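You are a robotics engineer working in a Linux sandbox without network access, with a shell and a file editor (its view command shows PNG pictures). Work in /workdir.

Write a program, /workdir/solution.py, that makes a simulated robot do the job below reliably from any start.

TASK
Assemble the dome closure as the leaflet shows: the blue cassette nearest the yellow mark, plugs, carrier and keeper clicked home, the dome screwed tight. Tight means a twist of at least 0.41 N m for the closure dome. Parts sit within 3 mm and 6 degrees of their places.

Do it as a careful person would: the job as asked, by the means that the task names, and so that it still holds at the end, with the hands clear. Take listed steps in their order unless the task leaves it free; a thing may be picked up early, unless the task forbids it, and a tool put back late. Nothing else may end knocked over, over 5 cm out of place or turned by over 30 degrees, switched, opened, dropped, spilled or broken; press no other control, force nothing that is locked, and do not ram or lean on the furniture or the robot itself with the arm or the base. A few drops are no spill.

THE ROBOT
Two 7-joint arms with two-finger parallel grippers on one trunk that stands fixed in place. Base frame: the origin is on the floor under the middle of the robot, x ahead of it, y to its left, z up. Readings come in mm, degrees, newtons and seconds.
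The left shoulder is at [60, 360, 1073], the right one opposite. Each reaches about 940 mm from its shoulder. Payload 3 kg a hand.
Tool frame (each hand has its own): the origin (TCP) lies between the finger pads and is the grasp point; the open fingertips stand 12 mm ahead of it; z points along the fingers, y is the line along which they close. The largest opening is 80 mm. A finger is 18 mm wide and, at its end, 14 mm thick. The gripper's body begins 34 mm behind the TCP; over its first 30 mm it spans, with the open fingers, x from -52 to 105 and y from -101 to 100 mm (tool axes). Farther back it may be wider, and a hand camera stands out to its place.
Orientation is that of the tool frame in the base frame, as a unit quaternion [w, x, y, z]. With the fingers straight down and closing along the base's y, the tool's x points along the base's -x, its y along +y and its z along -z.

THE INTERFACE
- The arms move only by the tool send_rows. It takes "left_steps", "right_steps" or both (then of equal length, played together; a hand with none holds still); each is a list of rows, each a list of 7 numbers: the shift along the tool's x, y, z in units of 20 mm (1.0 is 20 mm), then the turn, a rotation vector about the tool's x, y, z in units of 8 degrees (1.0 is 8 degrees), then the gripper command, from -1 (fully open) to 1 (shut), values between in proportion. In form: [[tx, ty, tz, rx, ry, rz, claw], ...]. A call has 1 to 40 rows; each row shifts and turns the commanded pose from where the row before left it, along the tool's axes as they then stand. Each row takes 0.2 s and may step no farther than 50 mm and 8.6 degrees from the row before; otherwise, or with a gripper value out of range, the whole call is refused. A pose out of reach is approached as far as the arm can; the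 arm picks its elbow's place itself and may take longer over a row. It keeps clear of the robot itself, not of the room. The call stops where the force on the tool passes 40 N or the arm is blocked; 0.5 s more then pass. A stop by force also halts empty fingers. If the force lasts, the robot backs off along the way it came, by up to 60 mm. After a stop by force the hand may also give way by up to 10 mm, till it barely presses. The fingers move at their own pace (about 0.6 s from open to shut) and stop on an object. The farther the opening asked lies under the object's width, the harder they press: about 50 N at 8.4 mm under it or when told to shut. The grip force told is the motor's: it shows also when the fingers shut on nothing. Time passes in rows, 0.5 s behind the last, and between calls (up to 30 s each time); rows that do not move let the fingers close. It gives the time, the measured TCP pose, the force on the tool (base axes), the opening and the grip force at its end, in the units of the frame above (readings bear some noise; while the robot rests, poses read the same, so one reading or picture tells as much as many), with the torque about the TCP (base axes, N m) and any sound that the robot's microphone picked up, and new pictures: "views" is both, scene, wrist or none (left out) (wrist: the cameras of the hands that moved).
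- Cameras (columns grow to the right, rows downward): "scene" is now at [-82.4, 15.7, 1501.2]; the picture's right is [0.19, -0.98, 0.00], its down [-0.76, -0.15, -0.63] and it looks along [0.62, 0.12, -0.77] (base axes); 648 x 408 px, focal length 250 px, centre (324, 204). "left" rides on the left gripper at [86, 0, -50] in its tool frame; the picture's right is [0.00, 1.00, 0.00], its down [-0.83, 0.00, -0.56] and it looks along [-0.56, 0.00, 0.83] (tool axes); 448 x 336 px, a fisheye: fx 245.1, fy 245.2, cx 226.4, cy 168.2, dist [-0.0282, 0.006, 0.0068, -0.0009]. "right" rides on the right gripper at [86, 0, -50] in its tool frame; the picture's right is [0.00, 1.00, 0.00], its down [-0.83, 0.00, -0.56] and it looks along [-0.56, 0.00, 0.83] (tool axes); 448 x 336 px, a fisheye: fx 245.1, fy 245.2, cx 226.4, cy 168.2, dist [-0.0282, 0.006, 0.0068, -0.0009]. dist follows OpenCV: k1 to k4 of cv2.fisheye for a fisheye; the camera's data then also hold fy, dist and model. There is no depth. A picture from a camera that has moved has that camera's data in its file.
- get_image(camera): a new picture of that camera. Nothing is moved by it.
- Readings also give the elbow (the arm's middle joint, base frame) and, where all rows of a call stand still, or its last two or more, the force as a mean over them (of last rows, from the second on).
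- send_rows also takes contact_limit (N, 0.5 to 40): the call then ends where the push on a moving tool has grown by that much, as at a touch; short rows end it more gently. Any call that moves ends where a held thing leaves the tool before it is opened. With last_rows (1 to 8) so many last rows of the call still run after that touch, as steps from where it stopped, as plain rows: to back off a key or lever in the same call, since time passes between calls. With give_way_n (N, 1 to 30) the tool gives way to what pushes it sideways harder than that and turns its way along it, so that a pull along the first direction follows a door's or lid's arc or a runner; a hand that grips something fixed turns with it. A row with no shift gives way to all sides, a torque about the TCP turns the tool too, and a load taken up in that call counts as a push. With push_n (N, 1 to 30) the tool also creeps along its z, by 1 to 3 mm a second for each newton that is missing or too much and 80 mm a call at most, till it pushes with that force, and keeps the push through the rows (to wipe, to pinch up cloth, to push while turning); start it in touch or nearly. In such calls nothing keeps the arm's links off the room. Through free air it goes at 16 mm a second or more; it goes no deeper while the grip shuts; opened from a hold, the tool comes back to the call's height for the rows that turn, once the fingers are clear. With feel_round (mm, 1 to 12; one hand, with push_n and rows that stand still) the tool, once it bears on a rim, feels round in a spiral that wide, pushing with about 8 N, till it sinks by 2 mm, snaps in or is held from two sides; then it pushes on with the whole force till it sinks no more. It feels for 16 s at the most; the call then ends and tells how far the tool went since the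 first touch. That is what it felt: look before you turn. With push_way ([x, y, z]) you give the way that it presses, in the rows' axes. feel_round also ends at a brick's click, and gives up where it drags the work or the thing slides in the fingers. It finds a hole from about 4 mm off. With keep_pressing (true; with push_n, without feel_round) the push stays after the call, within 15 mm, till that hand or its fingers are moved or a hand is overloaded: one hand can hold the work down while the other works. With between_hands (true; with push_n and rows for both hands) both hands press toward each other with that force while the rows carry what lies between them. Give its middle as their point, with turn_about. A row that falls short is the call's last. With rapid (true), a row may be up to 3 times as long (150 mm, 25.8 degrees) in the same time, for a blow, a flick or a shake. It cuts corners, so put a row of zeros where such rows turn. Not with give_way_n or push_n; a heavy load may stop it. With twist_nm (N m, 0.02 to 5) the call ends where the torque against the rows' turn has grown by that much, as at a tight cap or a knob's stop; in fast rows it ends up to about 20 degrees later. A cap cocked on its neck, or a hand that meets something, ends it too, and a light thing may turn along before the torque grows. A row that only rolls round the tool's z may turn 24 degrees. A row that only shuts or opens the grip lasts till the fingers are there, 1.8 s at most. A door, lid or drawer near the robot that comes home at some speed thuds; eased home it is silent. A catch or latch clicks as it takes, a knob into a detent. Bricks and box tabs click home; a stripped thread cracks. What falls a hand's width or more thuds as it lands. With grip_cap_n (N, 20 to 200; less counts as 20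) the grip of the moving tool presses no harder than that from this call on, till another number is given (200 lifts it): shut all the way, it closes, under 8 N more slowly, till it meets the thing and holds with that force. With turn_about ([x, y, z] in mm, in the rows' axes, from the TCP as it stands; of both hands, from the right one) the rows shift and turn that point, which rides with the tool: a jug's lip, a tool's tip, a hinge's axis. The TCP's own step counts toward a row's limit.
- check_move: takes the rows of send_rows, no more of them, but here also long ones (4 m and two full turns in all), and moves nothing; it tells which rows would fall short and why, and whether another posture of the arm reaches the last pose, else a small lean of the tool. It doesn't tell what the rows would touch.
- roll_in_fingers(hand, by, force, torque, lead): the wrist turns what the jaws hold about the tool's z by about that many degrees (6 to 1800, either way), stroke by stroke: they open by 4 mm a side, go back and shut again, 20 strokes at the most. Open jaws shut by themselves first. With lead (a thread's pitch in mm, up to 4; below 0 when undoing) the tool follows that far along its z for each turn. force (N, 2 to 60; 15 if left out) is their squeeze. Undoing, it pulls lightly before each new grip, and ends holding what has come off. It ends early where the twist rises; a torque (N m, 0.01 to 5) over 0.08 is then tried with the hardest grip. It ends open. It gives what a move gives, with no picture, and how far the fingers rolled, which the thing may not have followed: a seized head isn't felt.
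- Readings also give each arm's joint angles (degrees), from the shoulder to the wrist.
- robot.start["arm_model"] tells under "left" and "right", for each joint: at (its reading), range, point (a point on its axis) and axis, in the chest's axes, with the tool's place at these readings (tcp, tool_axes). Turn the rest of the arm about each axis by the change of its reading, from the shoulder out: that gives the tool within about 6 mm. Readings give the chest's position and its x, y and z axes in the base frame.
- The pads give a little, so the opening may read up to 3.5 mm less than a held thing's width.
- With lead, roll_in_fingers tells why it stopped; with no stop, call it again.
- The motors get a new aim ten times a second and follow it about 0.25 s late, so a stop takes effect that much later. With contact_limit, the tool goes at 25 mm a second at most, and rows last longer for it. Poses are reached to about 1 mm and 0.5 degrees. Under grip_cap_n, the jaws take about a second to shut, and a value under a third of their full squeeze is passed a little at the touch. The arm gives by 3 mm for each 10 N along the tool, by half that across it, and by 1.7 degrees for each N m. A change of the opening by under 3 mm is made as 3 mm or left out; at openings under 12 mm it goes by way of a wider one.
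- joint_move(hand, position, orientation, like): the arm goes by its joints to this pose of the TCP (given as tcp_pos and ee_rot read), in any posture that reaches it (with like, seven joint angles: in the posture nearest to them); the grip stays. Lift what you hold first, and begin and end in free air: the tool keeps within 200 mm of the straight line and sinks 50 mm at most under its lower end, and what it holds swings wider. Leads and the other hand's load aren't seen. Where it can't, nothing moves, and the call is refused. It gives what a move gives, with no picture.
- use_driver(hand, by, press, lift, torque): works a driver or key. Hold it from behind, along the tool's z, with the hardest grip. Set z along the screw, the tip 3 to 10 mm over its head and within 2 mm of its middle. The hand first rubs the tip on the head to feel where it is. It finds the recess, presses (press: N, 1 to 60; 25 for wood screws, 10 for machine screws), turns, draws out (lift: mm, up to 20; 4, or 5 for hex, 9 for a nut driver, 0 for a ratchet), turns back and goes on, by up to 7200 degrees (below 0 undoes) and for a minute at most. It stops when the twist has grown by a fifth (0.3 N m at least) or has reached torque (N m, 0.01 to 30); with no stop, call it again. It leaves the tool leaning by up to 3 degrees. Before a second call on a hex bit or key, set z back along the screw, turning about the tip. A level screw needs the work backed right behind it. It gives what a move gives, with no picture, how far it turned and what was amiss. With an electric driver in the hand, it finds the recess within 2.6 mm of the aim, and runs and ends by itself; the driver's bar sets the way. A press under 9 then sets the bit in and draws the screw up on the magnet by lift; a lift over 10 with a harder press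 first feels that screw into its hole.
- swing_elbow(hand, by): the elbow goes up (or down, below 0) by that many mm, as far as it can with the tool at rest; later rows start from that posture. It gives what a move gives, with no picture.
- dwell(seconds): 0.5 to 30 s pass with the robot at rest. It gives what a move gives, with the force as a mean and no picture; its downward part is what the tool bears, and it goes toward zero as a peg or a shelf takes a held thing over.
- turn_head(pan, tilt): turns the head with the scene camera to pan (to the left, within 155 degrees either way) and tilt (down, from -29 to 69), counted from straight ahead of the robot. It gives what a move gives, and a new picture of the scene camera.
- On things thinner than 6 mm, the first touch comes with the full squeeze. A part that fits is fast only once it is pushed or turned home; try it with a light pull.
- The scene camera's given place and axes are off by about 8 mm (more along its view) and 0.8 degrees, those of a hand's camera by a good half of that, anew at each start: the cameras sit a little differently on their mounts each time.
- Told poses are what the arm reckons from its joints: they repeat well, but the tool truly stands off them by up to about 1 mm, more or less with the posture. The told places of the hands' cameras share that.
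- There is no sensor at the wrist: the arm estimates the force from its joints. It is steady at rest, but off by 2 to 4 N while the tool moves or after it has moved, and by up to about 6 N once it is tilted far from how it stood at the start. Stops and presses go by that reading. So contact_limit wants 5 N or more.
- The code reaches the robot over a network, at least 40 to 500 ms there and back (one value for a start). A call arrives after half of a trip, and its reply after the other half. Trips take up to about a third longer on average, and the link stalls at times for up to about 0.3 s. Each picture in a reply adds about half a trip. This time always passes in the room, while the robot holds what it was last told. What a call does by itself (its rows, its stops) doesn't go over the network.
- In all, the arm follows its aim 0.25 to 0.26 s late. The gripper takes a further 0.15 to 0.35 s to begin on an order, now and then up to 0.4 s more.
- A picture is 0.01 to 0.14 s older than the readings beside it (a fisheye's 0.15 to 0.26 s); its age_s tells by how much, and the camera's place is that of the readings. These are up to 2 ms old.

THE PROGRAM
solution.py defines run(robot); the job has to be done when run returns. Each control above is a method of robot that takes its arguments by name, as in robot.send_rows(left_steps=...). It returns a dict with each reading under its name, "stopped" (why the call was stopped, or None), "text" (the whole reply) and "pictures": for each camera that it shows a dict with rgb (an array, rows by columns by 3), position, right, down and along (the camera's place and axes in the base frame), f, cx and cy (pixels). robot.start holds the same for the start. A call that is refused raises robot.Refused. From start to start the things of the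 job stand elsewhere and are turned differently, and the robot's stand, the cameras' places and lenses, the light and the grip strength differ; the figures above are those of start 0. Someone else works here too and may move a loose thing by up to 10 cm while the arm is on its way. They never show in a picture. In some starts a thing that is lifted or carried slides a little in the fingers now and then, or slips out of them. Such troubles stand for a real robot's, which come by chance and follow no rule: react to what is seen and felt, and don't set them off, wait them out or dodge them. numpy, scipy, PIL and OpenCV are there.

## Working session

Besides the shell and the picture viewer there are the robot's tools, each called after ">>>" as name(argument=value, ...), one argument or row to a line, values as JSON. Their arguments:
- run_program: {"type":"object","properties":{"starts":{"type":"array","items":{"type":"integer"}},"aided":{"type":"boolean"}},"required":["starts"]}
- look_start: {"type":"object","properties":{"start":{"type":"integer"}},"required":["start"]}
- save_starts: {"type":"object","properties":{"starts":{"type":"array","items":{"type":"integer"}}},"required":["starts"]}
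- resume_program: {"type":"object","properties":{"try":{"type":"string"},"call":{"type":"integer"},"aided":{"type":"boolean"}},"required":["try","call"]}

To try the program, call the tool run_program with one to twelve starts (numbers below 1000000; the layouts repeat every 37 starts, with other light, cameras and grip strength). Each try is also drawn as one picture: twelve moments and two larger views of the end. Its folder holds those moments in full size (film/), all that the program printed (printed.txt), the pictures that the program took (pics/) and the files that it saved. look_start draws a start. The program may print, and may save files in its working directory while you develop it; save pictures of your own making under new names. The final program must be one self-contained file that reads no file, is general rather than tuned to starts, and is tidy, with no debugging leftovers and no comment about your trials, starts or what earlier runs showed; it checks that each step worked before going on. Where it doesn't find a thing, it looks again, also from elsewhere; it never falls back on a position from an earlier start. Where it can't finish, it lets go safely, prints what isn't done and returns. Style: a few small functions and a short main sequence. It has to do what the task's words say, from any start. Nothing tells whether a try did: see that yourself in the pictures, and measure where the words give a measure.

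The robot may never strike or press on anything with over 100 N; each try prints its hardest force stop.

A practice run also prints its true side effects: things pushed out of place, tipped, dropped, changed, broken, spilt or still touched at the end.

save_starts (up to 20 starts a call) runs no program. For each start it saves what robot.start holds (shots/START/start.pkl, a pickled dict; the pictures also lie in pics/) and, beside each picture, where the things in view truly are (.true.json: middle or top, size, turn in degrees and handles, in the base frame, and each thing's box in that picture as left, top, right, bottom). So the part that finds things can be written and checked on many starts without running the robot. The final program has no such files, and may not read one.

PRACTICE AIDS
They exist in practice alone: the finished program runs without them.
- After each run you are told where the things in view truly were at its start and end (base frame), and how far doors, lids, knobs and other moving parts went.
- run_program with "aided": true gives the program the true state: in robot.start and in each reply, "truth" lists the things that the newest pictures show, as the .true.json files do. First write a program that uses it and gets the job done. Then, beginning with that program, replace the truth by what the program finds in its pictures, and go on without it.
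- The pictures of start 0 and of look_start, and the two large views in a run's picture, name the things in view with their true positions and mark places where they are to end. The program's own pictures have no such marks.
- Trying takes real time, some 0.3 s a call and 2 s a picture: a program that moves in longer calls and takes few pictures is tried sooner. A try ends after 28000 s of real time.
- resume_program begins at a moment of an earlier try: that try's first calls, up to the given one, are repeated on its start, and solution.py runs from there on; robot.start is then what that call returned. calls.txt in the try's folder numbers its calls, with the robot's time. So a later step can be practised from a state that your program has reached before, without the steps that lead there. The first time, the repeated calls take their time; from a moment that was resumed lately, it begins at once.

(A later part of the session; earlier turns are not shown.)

```bash
cd /workdir/dev; cat p50_plan.py p55_find.py p60_bench.py
```

```text
# ---------------------------------------------------------------- ways to hold and move a part

# A grip's pose is the tool's, in the part's frame. A kind of part may be put down in its 'rests' and may also
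# have fallen into its 'falls'; it is alike in all its 'spins', and enters its seat from 'entry' above.
Grip = namedtuple("Grip", "pose width opening cost")
Kind = namedtuple("Kind", "shape rests falls spins grips entry drop", defaults=([], (0,), [], 0, 0))
Way = namedtuple("Way", "cost arm grip tool angles")
Move = namedtuple("Move", "cost pick goal")


def grips(frame, width, opening, pitches, cost=0.0):
    """Grips that close along the frame's y, pitched about it; below 0 the camera is on the lower side."""
    return [Grip(frame @ turn(y=pitch) @ DOWN, width, opening, cost + abs(pitch) / 500) for pitch in pitches]


UPRIGHT, ACROSS, ENDWISE, HALF_TURN = np.eye(4), turn(z=90), turn(x=-90), turn(z=180)
ROUND, TWO_WAY = range(0, 360, 15), (0, 180)
KINDS = {
    "leaflet": Kind(LEAFLET, [turn(x=-29.5)]),
    "stand": Kind(STAND, [UPRIGHT], [], TWO_WAY),
    "base": Kind(BASE, [UPRIGHT], [], TWO_WAY,
                 grips(shift(85, 0, 20), 22, 42, [50, 55]) + grips(shift(-85, 0, 20), 22, 42, [-10, -19, -32])),
    "ring": Kind(RING, [UPRIGHT], [], ROUND,
                 grips(shift(0, 46, 13.7), 6, 26, [0]) + grips(shift(0, 46, 16), 6, 26, [25], 0.5), 0, 28),
    "plug": Kind(PLUG, [shift(z=7.9) @ turn(y=90)], [UPRIGHT, shift(z=21.1) @ turn(y=180)], ROUND,
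                 grips(shift(z=22), 15.8, 32, [-45, 0]) +
                 grips(shift(z=14.5), 15.8, 32, [-65, -90, 90, 115, 135], 0.2) +
                 grips(shift(z=10.5) @ ENDWISE, 21.3, 38, [0], 0.3) +
                 grips(shift(z=10.5) @ ENDWISE @ HALF_TURN, 21.3, 38, [0], 0.3), 6, 3),
    "carrier": Kind(CARRIER, [shift(z=15) @ turn(x=90), UPRIGHT], [shift(z=29) @ turn(y=90)], TWO_WAY,
                    grips(shift(z=57) @ ACROSS, 58, 76, [-45, 0]) +
                    grips(shift(z=30) @ ACROSS, 58, 76, [-65, -90, 90, 115, 135]) +
                    grips(shift(0, 6, 4.8) @ ENDWISE, 9.5, 26, [0, 30], 0.3) +
                    grips(shift(0, 6, 4.8) @ ENDWISE @ HALF_TURN, 9.5, 26, [0, 30], 0.3), 8),
    "cassette": Kind(CASSETTE, [shift(z=3) @ turn(x=90)], [shift(z=8)], TWO_WAY,
                     grips(shift(0, -6, 76) @ ACROSS, 49, 64, [0]) + grips(shift(0, 6, 76) @ ACROSS, 49, 64, [0]), 58),
    "keeper": Kind(KEEPER, [UPRIGHT], [], TWO_WAY,
                   grips(shift(z=13.7), 31, 48, [0, 20, 40]) + grips(shift(z=13.7) @ ACROSS, 56, 74, [0, 20, 40], 0.1), 12),
    "dome": Kind(DOME, [UPRIGHT, shift(z=47) @ turn(y=90)], [], ROUND,
                 grips(shift(z=143.7), 46, 62, [0]) + grips(shift(z=146.5), 46, 62, [-25, -45, -65]) +
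                 grips(shift(-8, 0, 141), 46, 62, [-90], 0.3) + grips(shift(0, 45.3, 1), 3.5, 24, [120, 135, 150], 1.5), 100),
}
TAN, BLACK, GREY, WHITE = (0, 0, 0), (-0.27, -0.08, 0.2), (-0.05, -0.09, 0.18), (0.08, -0.07, 0.15)
RED, ORANGE, GREEN, BLUE = (-0.14, 0.7, 0.07), (-0.12, 0.4, -0.18), (-0.16, -0.5, -0.19), (-0.18, -0.4, 0.55)


class Thing:
    """One of the things on the table; its seat is its assembled pose in the base's frame."""

    def __init__(self, things, name, kind, colour, seat=None):
        self.things, self.name, self.kind, self.colour, self.seat = things, name, KINDS[kind], colour, seat
        self.shape, self.pose, self.mounted, self.grip, self.in_hand = self.kind.shape, None, {}, None, None
        things.append(self)

    @property
    def others(self):
        return [t for t in self.things if t not in self.pieces and t.pose is not None]

    @property
    def pieces(self):
        """The thing and all that is mounted on it, with their poses in its frame."""
        return {self: UPRIGHT, **self.mounted}

    @property
    def middle(self):
        return apply(self.pose, self.shape.mid)

    def put(self, pose):
        for piece, offset in self.pieces.items():
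            piece.pose = pose @ offset


def off_table(tool, opening):
    """The tool pose, raised as far as its fingertips need."""
    corners = list(product((-9, 9), (-opening / 2 - 14, opening / 2 + 14), [12.2]))
    return lifted(tool, max(TABLE + 1.5 - apply(tool, corners)[:, 2].min(), 0))


def workable(tool):
    """Whether the hand's lean, and the slant of the line along which it closes, suit its height."""
    height = tool[2, 3] - TABLE
    return lean(tool) < (92 if height > 120 else 68) and abs(tool[2, 1]) < (0.72 if height > 35 else 0.15)


def best_way(arm, thing, grip, tools, opening, rise):
    """Of these tool poses, the one that the arm can come to and leave most easily; None if none."""
    tools = np.array([off_table(t, opening) for t in tools if workable(t)])
    if not len(tools):
        return None
    angles, strain = arm.chain.postures(tools)
    if np.isfinite(strain).any():
        near = np.concatenate([tools @ shift(z=-50), lifted(tools, rise)])
        strain = np.maximum(strain, arm.chain.solve(near, np.tile(angles, (2, 1)))[1].reshape(2, -1).max(0))
    others, best = [t for t in arm.things if t is not thing], None
    for k in np.argsort(strain)[:np.isfinite(strain).sum()]:
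        if best and best.cost < strain[k] + 0.1:
            break
        tool, joints = tools[k], arm.chain.forward(angles[k:k + 1])[1][0]
        room = min(clearance(others, tool, opening, joints), clearance(others, tool, grip.width - 1) + 0.5)
        for pose in (tool @ shift(z=-25), tool @ shift(z=-50), lifted(tool, 40)):
            room = min(room, clearance(others, pose, opening)) if room > 0 else room
        cost = strain[k] + 2 / (1 + max(room, 0)) + abs(tool[2, 1])
        if room > 0 and (not best or cost < best.cost):
            best = Way(cost, arm, grip, tool, angles[k])
    return best


def pickups(arms, thing, pose):
    """The ways to take hold of the thing where it has this pose."""
    found = (best_way(arm, thing, g, [pose @ turn(z=s) @ g.pose for s in thing.kind.spins], g.opening, 40)
             for arm in arms for g in thing.kind.grips)
    return sorted(filter(None, found), key=lambda way: way.cost + way.grip.cost)


def placing(arm, thing, grip, in_hand, goal):
    """The best way to set the thing at the goal, in any of its like turns."""
    tools = [goal @ turn(z=s) @ inv(in_hand) for s in thing.kind.spins]
    return best_way(arm, thing, grip, tools, grip.width + 10, thing.kind.entry + 20 if goal[2, 3] > TABLE + 35 else 30)


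def cheapest_move(picks, thing, pose, goal):
    best = None
    for pick in picks:
        cost = pick.cost + pick.grip.cost
        if best and best.cost < cost + 0.1:
            break
        place = placing(pick.arm, thing, pick.grip, inv(pick.tool) @ pose, goal)
        if place and (not best or cost + place.cost < best.cost):
            best = Move(cost + place.cost, pick, goal)
    return best


def stages(thing, spots):
    """Poses in which to put the thing down for a new grip: roomy and near ones first."""
    points = np.c_[spots, np.full(len(spots), TABLE + 12)]
    room = np.min([t.shape.distance(apply(inv(t.pose), points)) for t in thing.others], axis=0)
    merit = np.minimum(room - thing.shape.half.max(), 60) - 0.2 * np.linalg.norm(spots - [520, 0], axis=1)
    for _ in range(6):
        x, y = spots[merit.argmax()]
        merit[np.linalg.norm(spots - [x, y], axis=1) < 70] = -np.inf
        for rest, yaw in product(thing.kind.rests, (0, 45, -45, 90, -90, 180)):
            centred = shift(*-apply(rest, thing.shape.mid)[:2]) @ rest
            top = np.degrees(np.arctan2(rest[1, 2], rest[0, 2]))
            pose = shift(x, y, TABLE) @ turn(z=180 - top + yaw) @ centred
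            if all(thing.shape.gap(pose, t.shape, t.pose, 12) >= 12 for t in thing.others):
                yield pose


def plan(arms, thing, seat, stages):
    """The next move for the thing: to its seat, or else to one of the stages, where it can be taken better."""
    picks = pickups(arms, thing, thing.pose)
    best, makeshift = cheapest_move(picks, thing, thing.pose, seat), None
    for tried, stage in enumerate(stages if picks else []):
        if best and best.cost < 3 + tried / 3:
            break
        first = cheapest_move(picks, thing, thing.pose, stage)
        second = first and cheapest_move(pickups(arms, thing, stage), thing, stage, seat)
        makeshift = makeshift or first
        if second and (not best or first.cost + second.cost + 0.5 < best.cost):
            best = first._replace(cost=first.cost + second.cost + 0.5)
    return best or makeshift


# ---------------------------------------------------------------- finding things by colour and silhouette

def level_grid(centre, cell, n):
    steps = np.arange(-n, n + 1) * cell
    return centre + np.dstack([*np.meshgrid(steps, steps), np.zeros((2 * n + 1,) * 2)])


def charts(view, thing, grid):
    """Where on the grid the view is free, where it shows the thing's colours, and where the table's."""
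    seen = view.sees(grid)
    return seen, view.likeness(grid, *{piece.colour for piece in thing.pieces}) * seen, view.likeness(grid, TAN) * seen


def patches(view, thing, most=3):
    """Points low over the table where the view shows a patch of about the thing's colour and size."""
    size = thing.shape.half.max()
    cell = max(size / 4, 5)
    grid = level_grid([*apply(view.pose, 200 * UP)[:2], TABLE + thing.shape.half.min()], cell, int(520 / cell))
    _, colour, table = charts(view, thing, grid)
    within, around, on_table = (cv2.GaussianBlur(chart, (0, 0), spread * size / cell)
                                for chart, spread in ((colour, 0.7), (colour, 1.4), (table, 1.4)))
    blob = (within - around) * (0.1 + on_table)
    peaks = (blob >= cv2.dilate(blob, np.ones((7, 7)))) & (blob > 0.003)
    return grid[peaks][np.argsort(-blob[peaks])[:most]]


def silhouette(view, thing, rest, point):
    """The resting pose near the line of sight to the point that fills its colour best, with a score."""
    shape, cell, eye, mid = thing.shape, thing.shape.cell, view.eye, apply(rest, thing.shape.mid)
    centre = eye + (point - eye) * (eye[2] - TABLE - mid[2]) / (eye[2] - point[2])
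    seen, colour, table = charts(view, thing, level_grid(centre, cell, 39))
    gains = np.float32([colour - 0.5 * seen, 0.5 * seen - colour + 0.3 * table])
    cloud = np.vstack([apply(offset, piece.shape.cloud) for piece, offset in thing.pieces.items()])
    poses = [shift(*centre[:2], TABLE) @ turn(z=yaw) @ shift(*-mid[:2]) @ rest for yaw in range(0, 360, 12)]
    stencils = np.zeros((len(poses), 2, 53, 53), np.float32)
    for pose, (inside, around) in zip(poses, stencils):
        rays = apply(pose, cloud) - eye
        x, y = (np.rint((eye[i] - centre[i] + rays[:, i] * (centre[2] - eye[2]) / np.minimum(rays[:, 2], -1)) / cell) for i in (0, 1))
        keep = np.maximum(np.abs(x), np.abs(y)) <= 26
        inside[26 + y[keep].astype(int), 26 + x[keep].astype(int)] = 1
        filled = cv2.dilate(inside, np.ones((3, 3)))
        inside[:], around[:] = cv2.erode(filled, np.ones((3, 3))), cv2.dilate(filled, np.ones((7, 7))) - filled
    stencils /= stencils.sum((2, 3), keepdims=True) + 1
    scores = irfft2((rfft2(gains, (80, 80)) * rfft2(stencils, (80, 80)).conj()).sum(1))[:, :27, :27]
    tops = scores.max((1, 2))
    peaks = [k for k in np.argsort(-tops) if tops[k] >= max(tops[k - 1], tops[(k + 1) % len(tops)], tops.max() - 0.15)]
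    return [(tops[k], shift(*(np.array(cv2.minMaxLoc(scores[k])[3]) - 13) * cell) @ poses[k]) for k in peaks[:3]]


def measure(views, thing, pose, slack, frame=None, search=16):
    """Fits the thing, with all that is mounted on it, to the views; its slack counts along the base's axes or frame's."""
    pieces = thing.pieces.items()
    sights = [(view.toward(thing, *((p.shape, pose @ o) for p, o in pieces if p is not piece)), piece.shape, offset)
              for view in views for piece, offset in pieces]
    return refine(sights, pose, shift(*apply(pose, thing.shape.mid)) if frame is None else frame, slack, search)


def guesses(views, thing):
    """Distinct resting poses whose silhouettes match in one of the views, with their scores; the best first."""
    shape, found, kept = thing.shape, [], []
    for view in (v.toward(thing) for v in views):
        for point, rest in product(patches(view, thing), thing.kind.rests + thing.kind.falls):
            score, pose = silhouette(view, thing, rest, point)[0]
            found += silhouette(view, thing, rest, apply(pose, shape.mid)) if score > 0.3 else []
    for score, pose in sorted(found, key=lambda f: -f[0]):
        middle, corner = apply(pose, [shape.mid, shape.mid + shape.half])
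        free = all(t.shape.distance(apply(inv(t.pose), middle)) > 0.7 * shape.half.min() for t in thing.others)
        if free and sum(np.abs(corner - k).max() < 3 * shape.cell for k in kept) < 2:
            kept.append(corner)
            yield score, pose


def find(views, thing):
    """Looks for the thing anywhere within reach in these views; returns whether it is found."""
    fits, doubt, poses = [], 1.5 + thing.shape.cell, list(islice(guesses(views, thing), 10))
    for score, pose in poses + ([] if thing.pose is None else [(poses[0][0] if poses else 0, thing.pose)]):
        if fits and score < fits[0][0] - 0.3:
            continue
        fit = measure(views, thing, pose, [doubt, doubt, 0.5, 0.3, 0.3, 5])
        if fit.quality > 0.4 and np.hypot(*fit.pose[:2, 3]) < 1150:
            fits.append((score, fit))
    if fits:
        score, fit = max(fits, key=lambda f: 0.3 * f[0] + f[1].quality + 0.15 * np.log(f[1].count))
        likes = [fit.pose @ turn(z=spin) for spin in (range(360) if thing.kind.spins is ROUND else thing.kind.spins)]
        like = fit.pose if thing.pose is None else min(likes, key=lambda p: np.linalg.norm(turn_between(thing.pose, p)))
        note(thing.name, 'found', fit._replace(pose=like), thing.pose)
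        thing.put(like)
    return bool(fits)


# ---------------------------------------------------------------- keeping track of the table

SLOTS = [shift(0, y, 8) for y in (-42, 0, 42)]
LOOKOUTS = [[(370, 200, 0), (700, 200, 0)], [(520, 60, -45), (600, 420, 30)],
            [(740, 100, -20), (400, 420, 70)], [(330, 100, -100)]]


class Bench:
    """The arms and the things; the parts are listed in the leaflet's order."""

    def __init__(self, robot):
        things = self.things = []
        self.arms = [Arm(robot, side, things) for side in ("left", "right")]
        self.leaflet = Thing(things, "leaflet", "leaflet", WHITE)
        self.base = Thing(things, "base", "base", BLACK)
        self.dome = Thing(things, "dome", "dome", BLACK, shift(z=41))
        self.cassettes = [Thing(things, f"{name} cassette", "cassette", colour, shift(0, y, 54))
                          for name, colour, y in (("green", GREEN, 9), ("orange", ORANGE, 0), ("blue", BLUE, -9))]
        self.stand = Thing(things, "stand", "stand", BLACK)
        self.carrier = Thing(things, "carrier", "carrier", GREY, shift(z=44.3))
        self.ring = Thing(things, "ring", "ring", ORANGE, shift(z=24))
        self.keeper = Thing(things, "keeper", "keeper", WHITE, shift(z=124.3))
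        self.plugs = [Thing(things, f"{name} plug", "plug", RED, shift(0, y, 44.3)) for name, y in (("first", 29), ("second", -29))]
        self.parts = [self.ring, *self.plugs, self.carrier, *self.cassettes, self.keeper, self.dome]
        self.stand.mounted, self.spots = dict(zip(self.cassettes, SLOTS)), None

    def go(self, way, goal):
        """Takes the way's arm to the goal, with the other one out of its way."""
        for arm in self.arms:
            if arm is not way.arm:
                arm.park()
        way.arm.travel(goal, way.angles)

    def look_at(self, point, headings=ROUND):
        """A picture from as nearly above the point as a hand can get."""
        for back, height in ((-20, 200), (60, 200), (-20, 320), (110, 320), (240, 320)):
            tools = [shift(*point[:2], TABLE + height) @ turn(z=heading) @ shift(-back) @ DOWN for heading in headings]
            ways = list(filter(None, (best_way(arm, None, Grip(None, 80, 80, 0), tools, 80, 0) for arm in self.arms)))
            if ways:
                way = min(ways, key=lambda w: w.cost + np.linalg.norm((w.arm.pose - w.tool)[:3, 3]) / 500)
                self.go(way, way.tool)
                way.arm.grip(80)
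                return [way.arm.look()]
        return []

    def survey(self, missing):
        """Finds these things, looking from more places while one is missing; returns the views."""
        views = []
        for arm in self.arms:
            arm.park()
            arm.grip(80)
        for places in LOOKOUTS:
            for arm in self.arms:
                for x, y, heading in places:
                    arm.travel(shift(x, y * arm.outward, 1060) @ turn(z=heading * arm.outward) @ DOWN)
                    views.append(arm.look())
                arm.park()
            missing = [thing for thing in missing if not find(views, thing)]
            if not missing:
                break
        if set(missing) - {self.leaflet}:
            raise Trouble("not found: " + ", ".join(thing.name for thing in missing))
        return views

    def search(self, thing):
        """Finds a thing again that may have been moved or may have fallen."""
        if not find(self.look_at(thing.middle), thing):
            self.survey([thing])

    def take_stock(self):
        """Finds everything, and the spots between the things where a part may be put down."""
        views = self.survey([thing for thing in self.things if thing not in self.cassettes])
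        self.sort_cassettes(views)
        self.find_mark(views)
        hull = cv2.convexHull(np.float32([t.middle[:2] for t in self.things if t is not self.leaflet]))
        self.spots = np.array([spot for spot in product(range(250, 950, 20), range(-700, 700, 20))
                               if cv2.pointPolygonTest(hull, spot, False) >= 0], float)

    def sort_cassettes(self, views):
        """Tells by their colours which cassette stands in which slot."""
        stand, strip = self.stand, np.array([list(product(range(-18, 19, 6), [0], (72, 76)))], float)

        def match(cassette, slot):
            points = apply(stand.pose @ slot, strip)
            return sum(np.mean(v.likeness(points, cassette.colour) * v.shows(v.project(points))) for v in views)

        order = max(permutations(self.cassettes), key=lambda order: sum(map(match, order, SLOTS)))
        if min(map(match, order, SLOTS)) < 0.2:
            raise Trouble("the cassettes' colours aren't seen")
        stand.mounted = dict(zip(order, SLOTS))
        stand.put(stand.pose)

    def find_mark(self, views):
        """Turns the base's frame so that the yellow mark lies on its -y side."""
        base, mark = self.base, np.array(list(product(range(-8, 9, 2), range(-55, -48), (16, 22))), float)
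        heading = np.degrees(np.arctan2(base.pose[1, 0], base.pose[0, 0]))
        for side in (None, 0, 90, -90):
            if side is not None:
                views = self.look_at(base.middle, heading + side + np.array([-20, 0, 20] if side else [0, 180]))
                base.put(measure(views, base, base.pose, FLAT).pose)
            yellow = [max([np.percentile(-sample(v.tints, v.project(apply(base.pose @ flip, mark)))[..., 2], 90) for v in views
                           if v.sees(apply(base.pose @ flip, mark[None])).all()], default=0) for flip in (UPRIGHT, HALF_TURN)]
            note('mark', np.round(yellow, 2))
            if max(yellow) > max(0.25, min(yellow) + 0.18):
                return base.put(base.pose @ (UPRIGHT if yellow[0] > yellow[1] else HALF_TURN))
        raise Trouble("the yellow mark isn't seen")
```

```bash
cd /workdir/dev; cat p70_steps.py p80_screw.py; for f in x5.py x_log.py x_truth.py rp.py lg.py sh2.py t13.py t8.py; do echo "#### $f"; cat $f; done
```

```text
# ---------------------------------------------------------------- the steps of the job

FLAT = [3, 3, 0.3, 0.2, 0.2, 3]
HELD = [2.5, 0.5, 2.5, 0.8, 4, 0.8]


def stayed(view, thing):
    """Finds the thing in the view; returns whether it is still about where it was."""
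    pose, middle = thing.pose, thing.middle
    if not find([view], thing):
        raise Trouble(f"the {thing.name} isn't where it was")
    return np.linalg.norm(thing.middle - middle) < 8 and np.linalg.norm(turn_between(pose, thing.pose)) < 15


def track(view, thing):
    """Corrects the pose of a thing that was seen a moment ago."""
    fit = measure([view], thing, thing.pose, FLAT)
    note(thing.name, 'tracked', fit, thing.pose)
    if fit.count > 40:
        if fit.quality < 0.25 or np.linalg.norm(apply(fit.pose, thing.shape.mid) - thing.middle) > 4:
            raise Trouble(f"the {thing.name} has been moved")
        thing.put(fit.pose)


def check_load(arm, view):
    """Checks that the part is still held, and measures how."""
    part = arm.load
    if abs(arm.width - part.grip.width + 1) > 3 or arm.width < 1.5:
        raise Trouble(f"the {part.name} isn't held")
    fit = measure([view], part, part.pose, HELD, arm.pose)
    note(part.name, 'held', fit, part.pose, arm.pose)
    if fit.quality < 0.3:
        raise Trouble(f"the {part.name} has slid in the fingers")
    part.pose, part.in_hand = fit.pose, inv(arm.pose) @ fit.pose


def reach_for(bench, way, thing):
    """Brings the open fingers round the thing, checking on the way that it stays; returns the grip's pose."""
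    arm, grip = way.arm, inv(thing.pose) @ way.tool
    bench.go(way, way.tool @ shift(z=-50))
    arm.grip(way.grip.opening)
    if not stayed(arm.look(), thing):
        raise Trouble(f"the {thing.name} has been moved")
    tool = off_table(thing.pose @ grip, way.grip.opening)
    grip = inv(thing.pose) @ tool
    arm.move(tool @ shift(z=-25), pace=10, contact_limit=15)
    arm.move(tool, pace=5, contact_limit=12)
    track(arm.look(), thing)
    return thing.pose @ grip


def take(bench, way, part):
    arm, tool = way.arm, reach_for(bench, way, bench.stand if part in bench.stand.mounted else part)
    miss = (inv(arm.pose) @ tool)[:3, 3] * [1, 0, 1]
    arm.grip(0, grip_cap_n=20 if part is bench.ring else 200)
    bench.stand.mounted.pop(part, None)
    arm.load, part.grip, part.in_hand = part, way.grip, shift(*miss) @ inv(tool) @ part.pose
    arm.move(lifted(arm.pose, 45), pace=10)
    check_load(arm, arm.look())


def let_go(arm):
    arm.load = None
    arm.grip(max(arm.opening, arm.width + 11))
    arm.move(arm.pose @ shift(z=-50), pace=15)


def put_down(bench, arm, stages):
    """Sets the held part on the table, in the first of these poses that the arm can reach."""
    part = arm.load
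    way = next(filter(None, (placing(arm, part, part.grip, part.in_hand, stage) for stage in stages)), None)
    if not way:
        raise Trouble(f"no place to put the {part.name}")
    bench.go(way, lifted(way.tool, 25))
    arm.glide(lifted(way.tool, -1.5), pace=4, contact_limit=6)
    let_go(arm)
    part.pose = way.tool @ part.in_hand


def line_up(bench, arm):
    """Brings the held part just over its seat; returns the seat's pose."""
    part, base = arm.load, bench.base
    for _ in range(4):
        way = placing(arm, part, part.grip, part.in_hand, lifted(base.pose @ part.seat, part.kind.drop))
        if not way:
            raise Trouble(f"the {part.name} can't be set in as it is held")
        seat = inv(base.pose) @ way.tool @ part.in_hand
        bench.go(way, lifted(way.tool, part.kind.entry + 15))
        view = arm.look()
        check_load(arm, view)
        if part is bench.dome or stayed(view, base):
            break
    arm.move(lifted(base.pose @ seat, part.kind.entry + 3) @ inv(part.in_hand), pace=4, contact_limit=8)
    view = arm.look()
    check_load(arm, view)
    if part is not bench.dome:
        track(view, base)
    arm.move(lifted(base.pose @ seat, part.kind.entry) @ inv(part.in_hand), pace=3, contact_limit=8)
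    return base.pose @ seat


def press_home(arm, seat):
    """Pushes the held part straight down till it clicks; where it doesn't, grips it higher up and pushes harder."""
    before = arm.clicks
    for force in (15, 22, 30, None, 22, 30):
        if force:
            arm.send([np.zeros(6)] * 7, push_n=force, push_way=(-arm.pose[2, :3]).tolist())
            say(arm, f'push{force}')
        elif (arm.load.pose - seat)[2, 3] < 4:
            part, arm.load = arm.load, None
            arm.grip(part.grip.width + 6)
            arm.move(lifted(arm.pose, 3), pace=3)
            arm.grip(0)
            arm.load, part.in_hand = part, inv(arm.pose) @ part.pose
        if arm.clicks > before:
            return True
    arm.glide(lifted(arm.pose, -12), pace=0.7)
    say(arm, f'shove')
    return arm.clicks > before


def set_in(bench, arm):
    """Sets the held part into its seat and lets go."""
    part, clicks = arm.load, arm.clicks
    seat = line_up(bench, arm)
    arm.glide(lifted(seat, 0 if part is bench.ring else -4) @ inv(part.in_hand), pace=3, contact_limit=6)
    say(arm, 'in'); note('   off', show(inv(seat) @ part.pose))
    if part in (*bench.plugs, bench.carrier, bench.keeper):
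        if arm.clicks == clicks and not press_home(arm, seat):
            raise Trouble(f"the {part.name} doesn't click home")
    elif (part.pose - seat)[2, 3] > 3:
        raise Trouble(f"the {part.name} doesn't go all the way down")
    let_go(arm)
    part.pose = bench.base.pose @ part.seat
    fit = measure([arm.look()], part, part.pose, [1.5, 1.5, 3, 3, 3, 2])
    note(part.name, 'seated', fit, part.pose); tell(arm, part.name.split()[-1] if 'cass' not in part.name else part.name.split()[0])
    bench.base.mounted[part] = part.seat


def clear_hands(bench):
    """Sets down whatever is held, and draws the hands back."""
    for arm in sorted(bench.arms, key=lambda arm: -arm.pose[2, 3]):
        if arm.load and arm.width > 1.5:
            arm.move(lifted(arm.pose, arm.load.kind.entry + 10), pace=5)
            put_down(bench, arm, stages(arm.load, bench.spots))
        elif arm.load or not arm.parked:
            let_go(arm)
        arm.park()


def persist(bench, step, part):
    """Repeats a step till it is done; after a trouble, it frees the hands and finds the base and the part again."""
    for _ in range(10):
        try:
            if step(bench, part):
                return
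        except Trouble as trouble:
            print(f"{part.name}: {trouble}; trying again")
            for arm in bench.arms: say(arm, 'TROUBLE')
            clear_hands(bench)
            bench.search(bench.base)
            if part not in bench.base.mounted:
                bench.search(bench.stand if part in bench.stand.mounted else part)
    raise Trouble(f"the {part.name} keeps failing")


def advance(bench, part):
    """Takes a part to its seat, or to a place for a better grip; returns whether it is seated."""
    seat = lifted(bench.base.pose @ part.seat, part.kind.drop)
    move = plan(bench.arms, part, seat, stages(part, bench.spots))
    if not move:
        slide_base(bench)
        return False
    note('PLAN', part.name, move.pick.arm.side, [i for i, g in enumerate(part.kind.grips) if g is move.pick.grip], round(move.cost, 1), 'direct' if move.goal is seat else show(move.goal))
    take(bench, move.pick, part)
    if move.goal is seat:
        set_in(bench, move.pick.arm)
    else:
        put_down(bench, move.pick.arm, [move.goal])
    return part in bench.base.mounted


# ---------------------------------------------------------------- screwing the dome on

SWEEP = Shape(cyl(125, 208, 300), cyl(75, 300, 480))
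TIGHT = 0.7  # N m; well over the 0.41 asked for, since the arms read a twist only roughly


def screw_ways(bench, pose):
    """With the base at this pose, a way to hold one of its lugs and one for the other hand to turn the knob."""
    base, dome, knob, pairs = bench.base, bench.dome, bench.dome.kind.grips[0], []
    before = base.pose
    base.put(pose)
    for hold in pickups(bench.arms, base, pose):
        turner = next(arm for arm in bench.arms if arm is not hold.arm)
        tools = [pose @ base.mounted.get(dome, dome.seat) @ turn(z=spin) @ knob.pose for spin in ROUND]
        room = HAND.gap(hold.tool, SWEEP, pose)
        way = room > 10 and best_way(turner, dome, knob, tools, knob.opening, 150)
        if way and hold.cost + way.cost < 1.5:
            pairs.append((hold.cost + way.cost - room / 100, hold, way))
    base.put(before)
    return pairs and min(pairs, key=lambda pair: pair[0])[1:]


def slide_path(bench, hold, goal):
    """The poses in which a hand that holds a lug slides the base to the goal; None if the way isn't free."""
    base, arm = bench.base, hold.arm
    way, yaw = (goal - base.pose)[:3, 3], turn_between(base.pose, goal)[2]
    poses = [shift(*way * t) @ base.pose @ turn(z=yaw * t) for t in np.linspace(0, 1, 12)]
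    tools = np.array(poses) @ inv(base.pose) @ hold.tool
    angles, strain = arm.chain.solve(tools, np.tile(hold.angles, (len(tools), 1)))
    free = all(clearance(base.others, tool, hold.grip.opening, joints) > 2 and
               all(base.shape.gap(pose, t.shape, t.pose) > 3 for t in base.others)
               for pose, tool, joints in zip(poses[1:], tools[1:], arm.chain.forward(angles)[1][1:]))
    return tools if free and strain.max() < 3 else None


def slide_base(bench):
    """Slides the base by a lug to a roomy place where both hands can work on it."""
    base = bench.base
    holds = pickups(bench.arms, base, base.pose)
    goals = sorted(stages(base, bench.spots), key=lambda goal: abs(turn_between(base.pose, goal)[2]) // 50)
    for goal, hold in product(goals, holds):
        path = slide_path(bench, hold, goal)
        if path is not None and screw_ways(bench, goal):
            note('SLIDE', hold.arm.side, show(base.pose), show(goal))
            hold_lug(bench, hold)
            hold.arm.move(*path[1:], pace=6)
            base.put(goal)
            let_go(hold.arm)
            return bench.search(base)
    raise Trouble("the base can't be moved to a better place")


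def hold_lug(bench, hold):
    reach_for(bench, hold, bench.base)
    if abs(hold.arm.grip(0, grip_cap_n=200) - hold.grip.width) > 2:
        raise Trouble("the base's lug isn't held")


def twist(holder, turner):
    """The twist between the hands about the turning one's axis, as they read it at rest."""
    torques = []
    for arm in (turner, holder):
        arm.order(arm.robot.dwell, seconds=0.5)
        lever = (arm.pose - turner.pose)[:3, 3] / 1000
        torques.append(arm.read("torque")[2] + np.cross(lever, arm.read("mean force"))[2])
    note('twist', np.round(torques, 2))
    return (torques[0] - torques[1]) / 2


def tighten(holder, turner):
    """Turns the knob on by half degrees till the twist is reached."""
    slack = twist(holder, turner)
    turner.grip(0, grip_cap_n=200)
    for _ in range(30):
        if twist(holder, turner) - slack > TIGHT:
            return
        turner.send([[0, 0, 0, 0, 0, 0.5]])
    raise Trouble("the twist doesn't rise")


def screw(bench, dome):
    """Holds the base with one hand and screws the dome down with the other; returns whether it is tight."""
    base, ways = bench.base, screw_ways(bench, bench.base.pose)
    if not ways:
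        slide_base(bench)
        return False
    hold, way = ways
    turner, knob = way.arm, inv(dome.pose) @ way.tool
    hold_lug(bench, hold)
    turner.travel(lifted(way.tool, 150), way.angles)
    turner.move(lifted(way.tool, 50))
    turner.grip(way.grip.opening)
    track(turner.look(), base)
    turner.move(dome.pose @ knob, pace=5, contact_limit=10)
    turner.order(turner.robot.roll_in_fingers, hand=turner.side, by=1500, force=20, torque=0.45, lead=3)
    say(turner, 'rolled')
    base.mounted[dome] = lifted(base.mounted[dome], (turner.pose - dome.pose @ knob)[2, 3])
    base.put(base.pose)
    tighten(hold.arm, turner)
    let_go(turner)
    fit = measure([turner.look()], dome, dome.pose, [2, 2, 5, 1, 1, 1])
    note('dome', 'down', fit, dome.pose); tell(turner, 'dome', 'base')
    turner.move(lifted(turner.pose, 100))
    clear_hands(bench)
    return True


# ---------------------------------------------------------------- the job

def run(robot):
    bench = Bench(robot)
    try:
        for arm in bench.arms:
            arm.calibrate()
        bench.take_stock()
        for part in bench.parts:
            persist(bench, advance, part)
        persist(bench, screw, bench.dome)
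        print("The closure is assembled and its dome is tight.")
    except Trouble as trouble:
        missing = [f"the {part.name} isn't set in" for part in bench.parts if part not in bench.base.mounted]
        print(f"Stopped: {trouble}. Not done: " + ", ".join(missing + ["the dome isn't screwed tight."]))
        with suppress(Trouble):
            clear_hands(bench)
#### x5.py

_run=run
def run(robot):
    import sys,builtins
    np.set_printoptions(precision=2,suppress=True,linewidth=200)
    out=sys.stdout; f=open('out.txt','w'); sys.stdout=f
    try: _run(Spy(robot))
    finally:
        sys.stdout=out; f.close(); save_log()
        print(''.join(l[:110].rstrip()+'\n' for l in open('out.txt') if not l.startswith((' ','['))))
#### x_log.py

import pickle
LOG=[]; NOTES=[]; BENCH=[]
class Spy:
    def __init__(s,r): s.r=r; s.start=r.start; s.Refused=r.Refused; s.n=0
    def __getattr__(s,name):
        f=getattr(s.r,name)
        def g(**k):
            r=f(**k); s.n+=1; LOG.append((name,k,r)); return r
        return g
def save_log():
    pickle.dump(LOG,open('log.pkl','wb'))
    pickle.dump((dict(BENCH[0].arms[0].robot.start),NOTES),open('notes.pkl','wb'))
def say(arm,tag=''):
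    r=arm.reply
    extra=[l for l in r['text'].split('\n') if not l.startswith(('t:','left_','right_','chest','head pan','truth','left joints allow','right joints allow','stops so far')) and l.strip()]
    print(f"[{arm.robot.n}] {tag} {arm.read('tcp_pos')} F{np.array(r.get(arm.side+'_mean force',arm.read('contact_force'))).round(0)} w{arm.width}",' | '.join(e.split('): ')[-1][:30] if e.startswith('stopped in') else e[:200] for e in extra))
def true_of(name):
    key={'base':'closure base','stand':'slotted stand','carrier':'carrier','keeper':'keeper'}.get(name,'plug' if 'plug' in name else name.split()[0])
    return [t for t in (LOG[-1][2].get('truth') or []) if key in t['name']]
def tell(*a): pass
_init=Bench.__init__
def _new(self,r): _init(self,r); BENCH.append(self)
Bench.__init__=_new
def snapshot():
    b=BENCH[0]
    return dict(n=len(LOG),spots=b.spots,things={t.name:(t.pose,{p.name:o for p,o in t.mounted.items()},t.in_hand,[i for i,g in enumerate(t.kind.grips) if g is t.grip]) for t in b.things},
        arms=[(a.mount,a.opening,a.load and a.load.name,{k:v for k,v in a.reply.items() if k not in('pictures','truth','arm_model')}) for a in b.arms])
def note(*a):
    a=list(a); rec=None
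    for i,f in enumerate(a):
        if isinstance(f,Fit):
            old=a[i+1]; fr=a[i+2] if len(a)>i+2 else None
            d=show(f.pose) if old is None else np.r_[(f.pose-old)[:3,3],turn_between(old,f.pose)].round(1) if fr is None else show(inv(fr)@f.pose@inv(old)@fr)
            th=[t for t in BENCH[0].things if t.name==a[0]][0]; mid=apply(f.pose,th.shape.mid)
            tr=sorted(true_of(a[0]),key=lambda t:np.linalg.norm(mid-t['centre']))
            err=f"E{(mid-tr[0]['centre']).round(0)}" if tr and a[0]!='leaflet' else ''
            rec=(a[0],a[1],tuple(f),old,tr[:1]); a=a[:i]+[f'q{f.quality:.2f} n{f.count}',d,err]; break
    NOTES.append((rec or str(a[0]),snapshot()))
    print(f' {len(LOG)}',*a,flush=True)
#### x_truth.py

# dev only: truth -> poses
def truth_pose(t):
    n=t['name']; c=np.array(t['centre'],float); Y=turn(z=t['yaw']); lying=t['tilt']>45
    if n=='closure base': return 'base',shift(c[0],c[1],TABLE)@Y
    if n=='slotted stand': return 'stand',shift(c[0],c[1],TABLE)@Y
    if n=='leaflet': return 'leaflet',shift(c[0],c[1],TABLE)@Y@shift(y=-97)@turn(x=-29.5)
    if n=='sealing ring': return 'ring',shift(*c)@Y@shift(z=-4)
    if n=='port plug': return 'plug',(shift(c[0],c[1],TABLE+7.9)@Y@turn(y=-90) if lying else shift(*c)@Y)@shift(z=-10.7)
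    if n=='cassette carrier': return 'carrier',shift(*c)@Y@(turn(x=90) if lying else np.eye(4))@shift(z=-34)
    if n=='cassette keeper': return 'keeper',shift(*c)@Y@shift(z=-7)
    if n=='closure dome': return 'dome',shift(*c)@Y@(turn(x=-90) if lying else np.eye(4))@shift(z=-72)
    if 'splice' in n: return n.split()[0],shift(*c)@Y@shift(z=-40)
    return None,None
def things_from(truth):
    out={}; things=[]
    for t in truth:
        n,p=truth_pose(t)
        if n is None: continue
        kind='cassette' if n in('green','blue','orange') else n
        if n=='plug': n='plug1' if 'plug0' in out else 'plug0'
        out[n]=Thing(things,n,kind,COL[n]); out[n].pose=p
    return out
def show(T): return np.r_[T[:3,3],turn_between(np.eye(4),T)].round(1)

COL=dict(leaflet=WHITE,base=BLACK,dome=BLACK,green=GREEN,blue=BLUE,orange=ORANGE,carrier=GREY,ring=ORANGE,keeper=WHITE,plug0=RED,plug1=RED,stand=BLACK)
#### rp.py
# offline replay helpers: L,start,N=run_of(name); b=bench_at(start,N,call); v=view_at(b,L,call)
exec(open('/workdir/dev/load.py').read()); exec(open('/workdir/dev/x_truth.py').read())
import sys
def say(*a): pass
class R: Refused=Exception
def run_of(name):
    d=sorted(glob.glob(f'/workdir/runs/{name}*'))[0]
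    return (pickle.load(open(d+'/log.pkl','rb')),*pickle.load(open(d+'/notes.pkl','rb')))
def bench_from(start,s):
    r=R(); r.start=start; b=Bench(r); T={t.name:t for t in b.things}; b.spots=s['spots']; b.T=T
    for n,(pose,m,ih,g) in s['things'].items():
        t=T[n]; t.pose=pose; t.mounted={T[k]:o for k,o in m.items()}; t.in_hand=ih; t.grip=t.kind.grips[g[0]] if g and g[0]<len(t.kind.grips) else None
    for a,(mount,op,load,reply) in zip(b.arms,s['arms']): a.mount=mount; a.opening=op; a.load=T.get(load); a.reply=reply
    return b
def bench_at(start,N,call): return bench_from(start,[s for _,s in N if s['n']>=call][0] if N[-1][1]['n']>=call else N[-1][1])
def view_at(b,L,call):
    r=L[call-1][2]; side=list(r['pictures'])[0]; a=b.arms[side=='right']; a.reply=r
    return View(r['pictures'][side],a.pose@a.mount,[(fingers(round(a.width)),a.pose)]),a
def overlay(v,items,sc=4,pad=25):
    im=cv2.resize(v.lens['rgb'][...,::-1].copy(),None,fx=sc,fy=sc,interpolation=cv2.INTER_CUBIC); im=(255*(im/255.)**0.7).astype(np.uint8); P=[]
    for shape,pose,c in items:
        px=v.edges(shape,pose)[1]; P+=list(px)
        for p in px: cv2.circle(im,tuple(np.int32((p+.5)*sc)),1,c,-1)
    if not P: return im[::-sc,::-sc]
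    lo=np.maximum(np.min(P,0)-pad,0).astype(int)*sc; hi=(np.max(P,0)+pad).astype(int)*sc
    return im[lo[1]:hi[1],lo[0]:hi[0]][::-1,::-1]
def gi(th,g): return [i for i,h in enumerate(th.kind.grips) if h is g][0]
#### lg.py
# lg.py RUN "calls" name : truth of a thing at those calls, with the moving tcp
exec(open('/workdir/dev/load.py').read())
import sys
L=pickle.load(open(glob.glob(f'/workdir/runs/{sys.argv[1]}*')[0]+'/log.pkl','rb'))
for i in eval(sys.argv[2]):
    n,k,r=L[i-1]; side='left' if 'left_steps' in k or k.get('hand')=='left' else 'right'
    print(i,n[:4],side[0],r[side+'_tcp_pos'],r[side+'_width'],'P' if r.get('pictures') else '',r.get('heard') or '',[(t['centre'],t['yaw'],t['tilt'],t['foot_top_z']) for t in r.get('truth') or [] if any(x in t['name'] for x in sys.argv[3:])])
#### sh2.py
# contact sheet of pictures in a Spy log: sh2.py run 'list of call numbers' scale
exec(open('/workdir/dev/load.py').read())
import sys
d=glob.glob(f'/workdir/runs/{sys.argv[1]}*')[0]
L=pickle.load(open(d+'/log.pkl','rb'))
if len(sys.argv)<3:
    print([(i+1,list(l[2]['pictures'])[0][0]) for i,l in enumerate(L) if l[2].get('pictures')]); sys.exit()
sc=float(sys.argv[3]) if len(sys.argv)>3 else 1.5
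crop=eval(sys.argv[4]) if len(sys.argv)>4 else None
ims=[]
for i in eval(sys.argv[2]):
    for c,p in (L[i-1][2].get('pictures') or {}).items():
        im=p['rgb'][...,::-1]
        if crop and c!='scene': im=im[crop[1]:crop[3],crop[0]:crop[2]]
        if c!='scene': im=im[::-1,::-1]
        im=cv2.resize(im,None,fx=sc,fy=sc,interpolation=cv2.INTER_CUBIC); im=(255*(im/255.)**0.7).astype(np.uint8)
        cv2.putText(im,f"{i} {c}",(5,20),0,0.6,(0,255,255),2); ims.append(im)
tile(ims,1400)
#### t13.py
exec(open('t8.py').read().split("\nif __n"+"ame__")[0])
for s,xy in((38,(501,-23)),(41,(287,-16))):
    T,arms=world(s); spots=hull_spots(T); th=T['plug1'] if s==38 else min((T['plug0'],T['plug1']),key=lambda t:t.pose[0,3])
    T['ring'].pose=T['base'].pose@shift(z=24)
    for f in th.kind.falls:
        th.pose=shift(*xy,TABLE)@f
        P=pickups(arms,th,th.pose); print(s,[(w.arm.side[0],gi(th,w.grip),round(w.cost,1)) for w in P])
        m=plan(arms,th,T['base'].pose@shift(0,29,47.3),stages(th,spots)); print(m and (gi(th,m.pick.grip),m.cost,show(m.goal)))
print(off_table(shift(0,0,TABLE)@turn(y=45)@DOWN,32)[2,3], apply(off_table(shift(0,0,TABLE)@turn(y=-45)@DOWN,32),HAND.skin)[:,2].min(), apply(off_table(shift(0,0,TABLE)@turn(y=45)@DOWN,32),HAND.skin)[:,2].min())
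#### t8.py
exec(open('/workdir/dev/sv.py').read().split("\nif __n"+"ame__")[0])
class R: pass
SEATS=[('ring',shift(z=52)),('plug0',shift(0,29,47.3)),('plug1',shift(0,-29,47.3)),('carrier',shift(z=44.3)),('green',shift(0,9,54)),('orange',shift(0,0,54)),('blue',shift(0,-9,54)),('keeper',shift(z=124.3)),('dome',shift(z=41))]
def hull_spots(T):
    P=np.array([t.middle[:2] for n,t in T.items() if n!='leaflet'],np.float32)
    H=cv2.convexHull(P)
    return np.array([(x,y) for x in range(250,950,20) for y in range(-600,600,20) if cv2.pointPolygonTest(H,(x,y),True)>=0],float)
def world(s):
    d=survey_of(s); r=R(); r.start=d['start']; T=truth_of(d); things=T['base'].things
    return T,[Arm(r,x,things) for x in('left','right')]
def gi(th,g): return [i for i,h in enumerate(th.kind.grips) if h is g][0]
if __name__=='__main__':
  for s in eval(sys.argv[1]):
    T,arms=world(s); spots=hull_spots(T); out=[]; t0=time.time()
    for n,rel in SEATS:
        th=T[n]; seat=T['base'].pose@rel; txt=n[:2]+':'
        if len(sys.argv)<3 or n.rstrip('01') in sys.argv[2]:
          for k in range(4):
            m=plan(arms,th,seat,stages(th,spots))
            if not m: txt+='XX'; break
            txt+=f"{m.pick.arm.side[0]}{gi(th,m.pick.grip)}({m.cost:.1f})"
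            th.pose=m.goal
            if m.goal is seat: break
          else: txt+='XX'
          out.append(txt)
        th.pose=T['base'].pose@shift(z=24) if n=='ring' else lifted(seat,-3) if 'plug' in n else seat
    print(s,f'{time.time()-t0:.0f}s',' '.join(out),flush=True)
```

```bash
cd /workdir; ls runs | tail -30; grep -c "" runs/029*/out.txt; grep -h "left the tool" runs/*/calls.txt runs/*/out.txt | cut -c1-200 | head -20
```

```text
021_start57
021_start58
021_start59
021_start60
021_start61
022_start62
022_start63
022_start64
022_start65
022_start66
022_start67
022_start68
022_start69
022_start70
022_start71
022_start72
022_start73
023_start39
024_start39
025_start39
026_start39
027_start39
028_start37
028_start38
028_start40
028_start41
029_start37
029_start38
029_start40
029_start41
runs/029_start37/out.txt:46
runs/029_start38/out.txt:95
runs/029_start40/out.txt:192
runs/029_start41/out.txt:63
first plug: stopped in row 5 (left hand): the held thing left the tool; the commanded pose is now the measured one; trying again
[271] t601 TROUBLE [501.   -7.5 800.8] F[ 0.   1.3 -3.2] T[ 0.28 -0.03 -0.28] w0.0 g34.4 stops so far: 1, the hardest at 42 N | stopped in row 5 (left hand): the held thing left the tool; the comman
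second plug: stopped in row 5 (left hand): the held thing left the tool; the commanded pose is now the measured one; trying again
[149] t337 TROUBLE [519.6 -19.1 802.4] F[ 1.8  0.  -1.6] T[-0.02  0.35  0.  ] w0.0 g28.7 stopped in row 5 (left hand): the held thing left the tool; the comman
```

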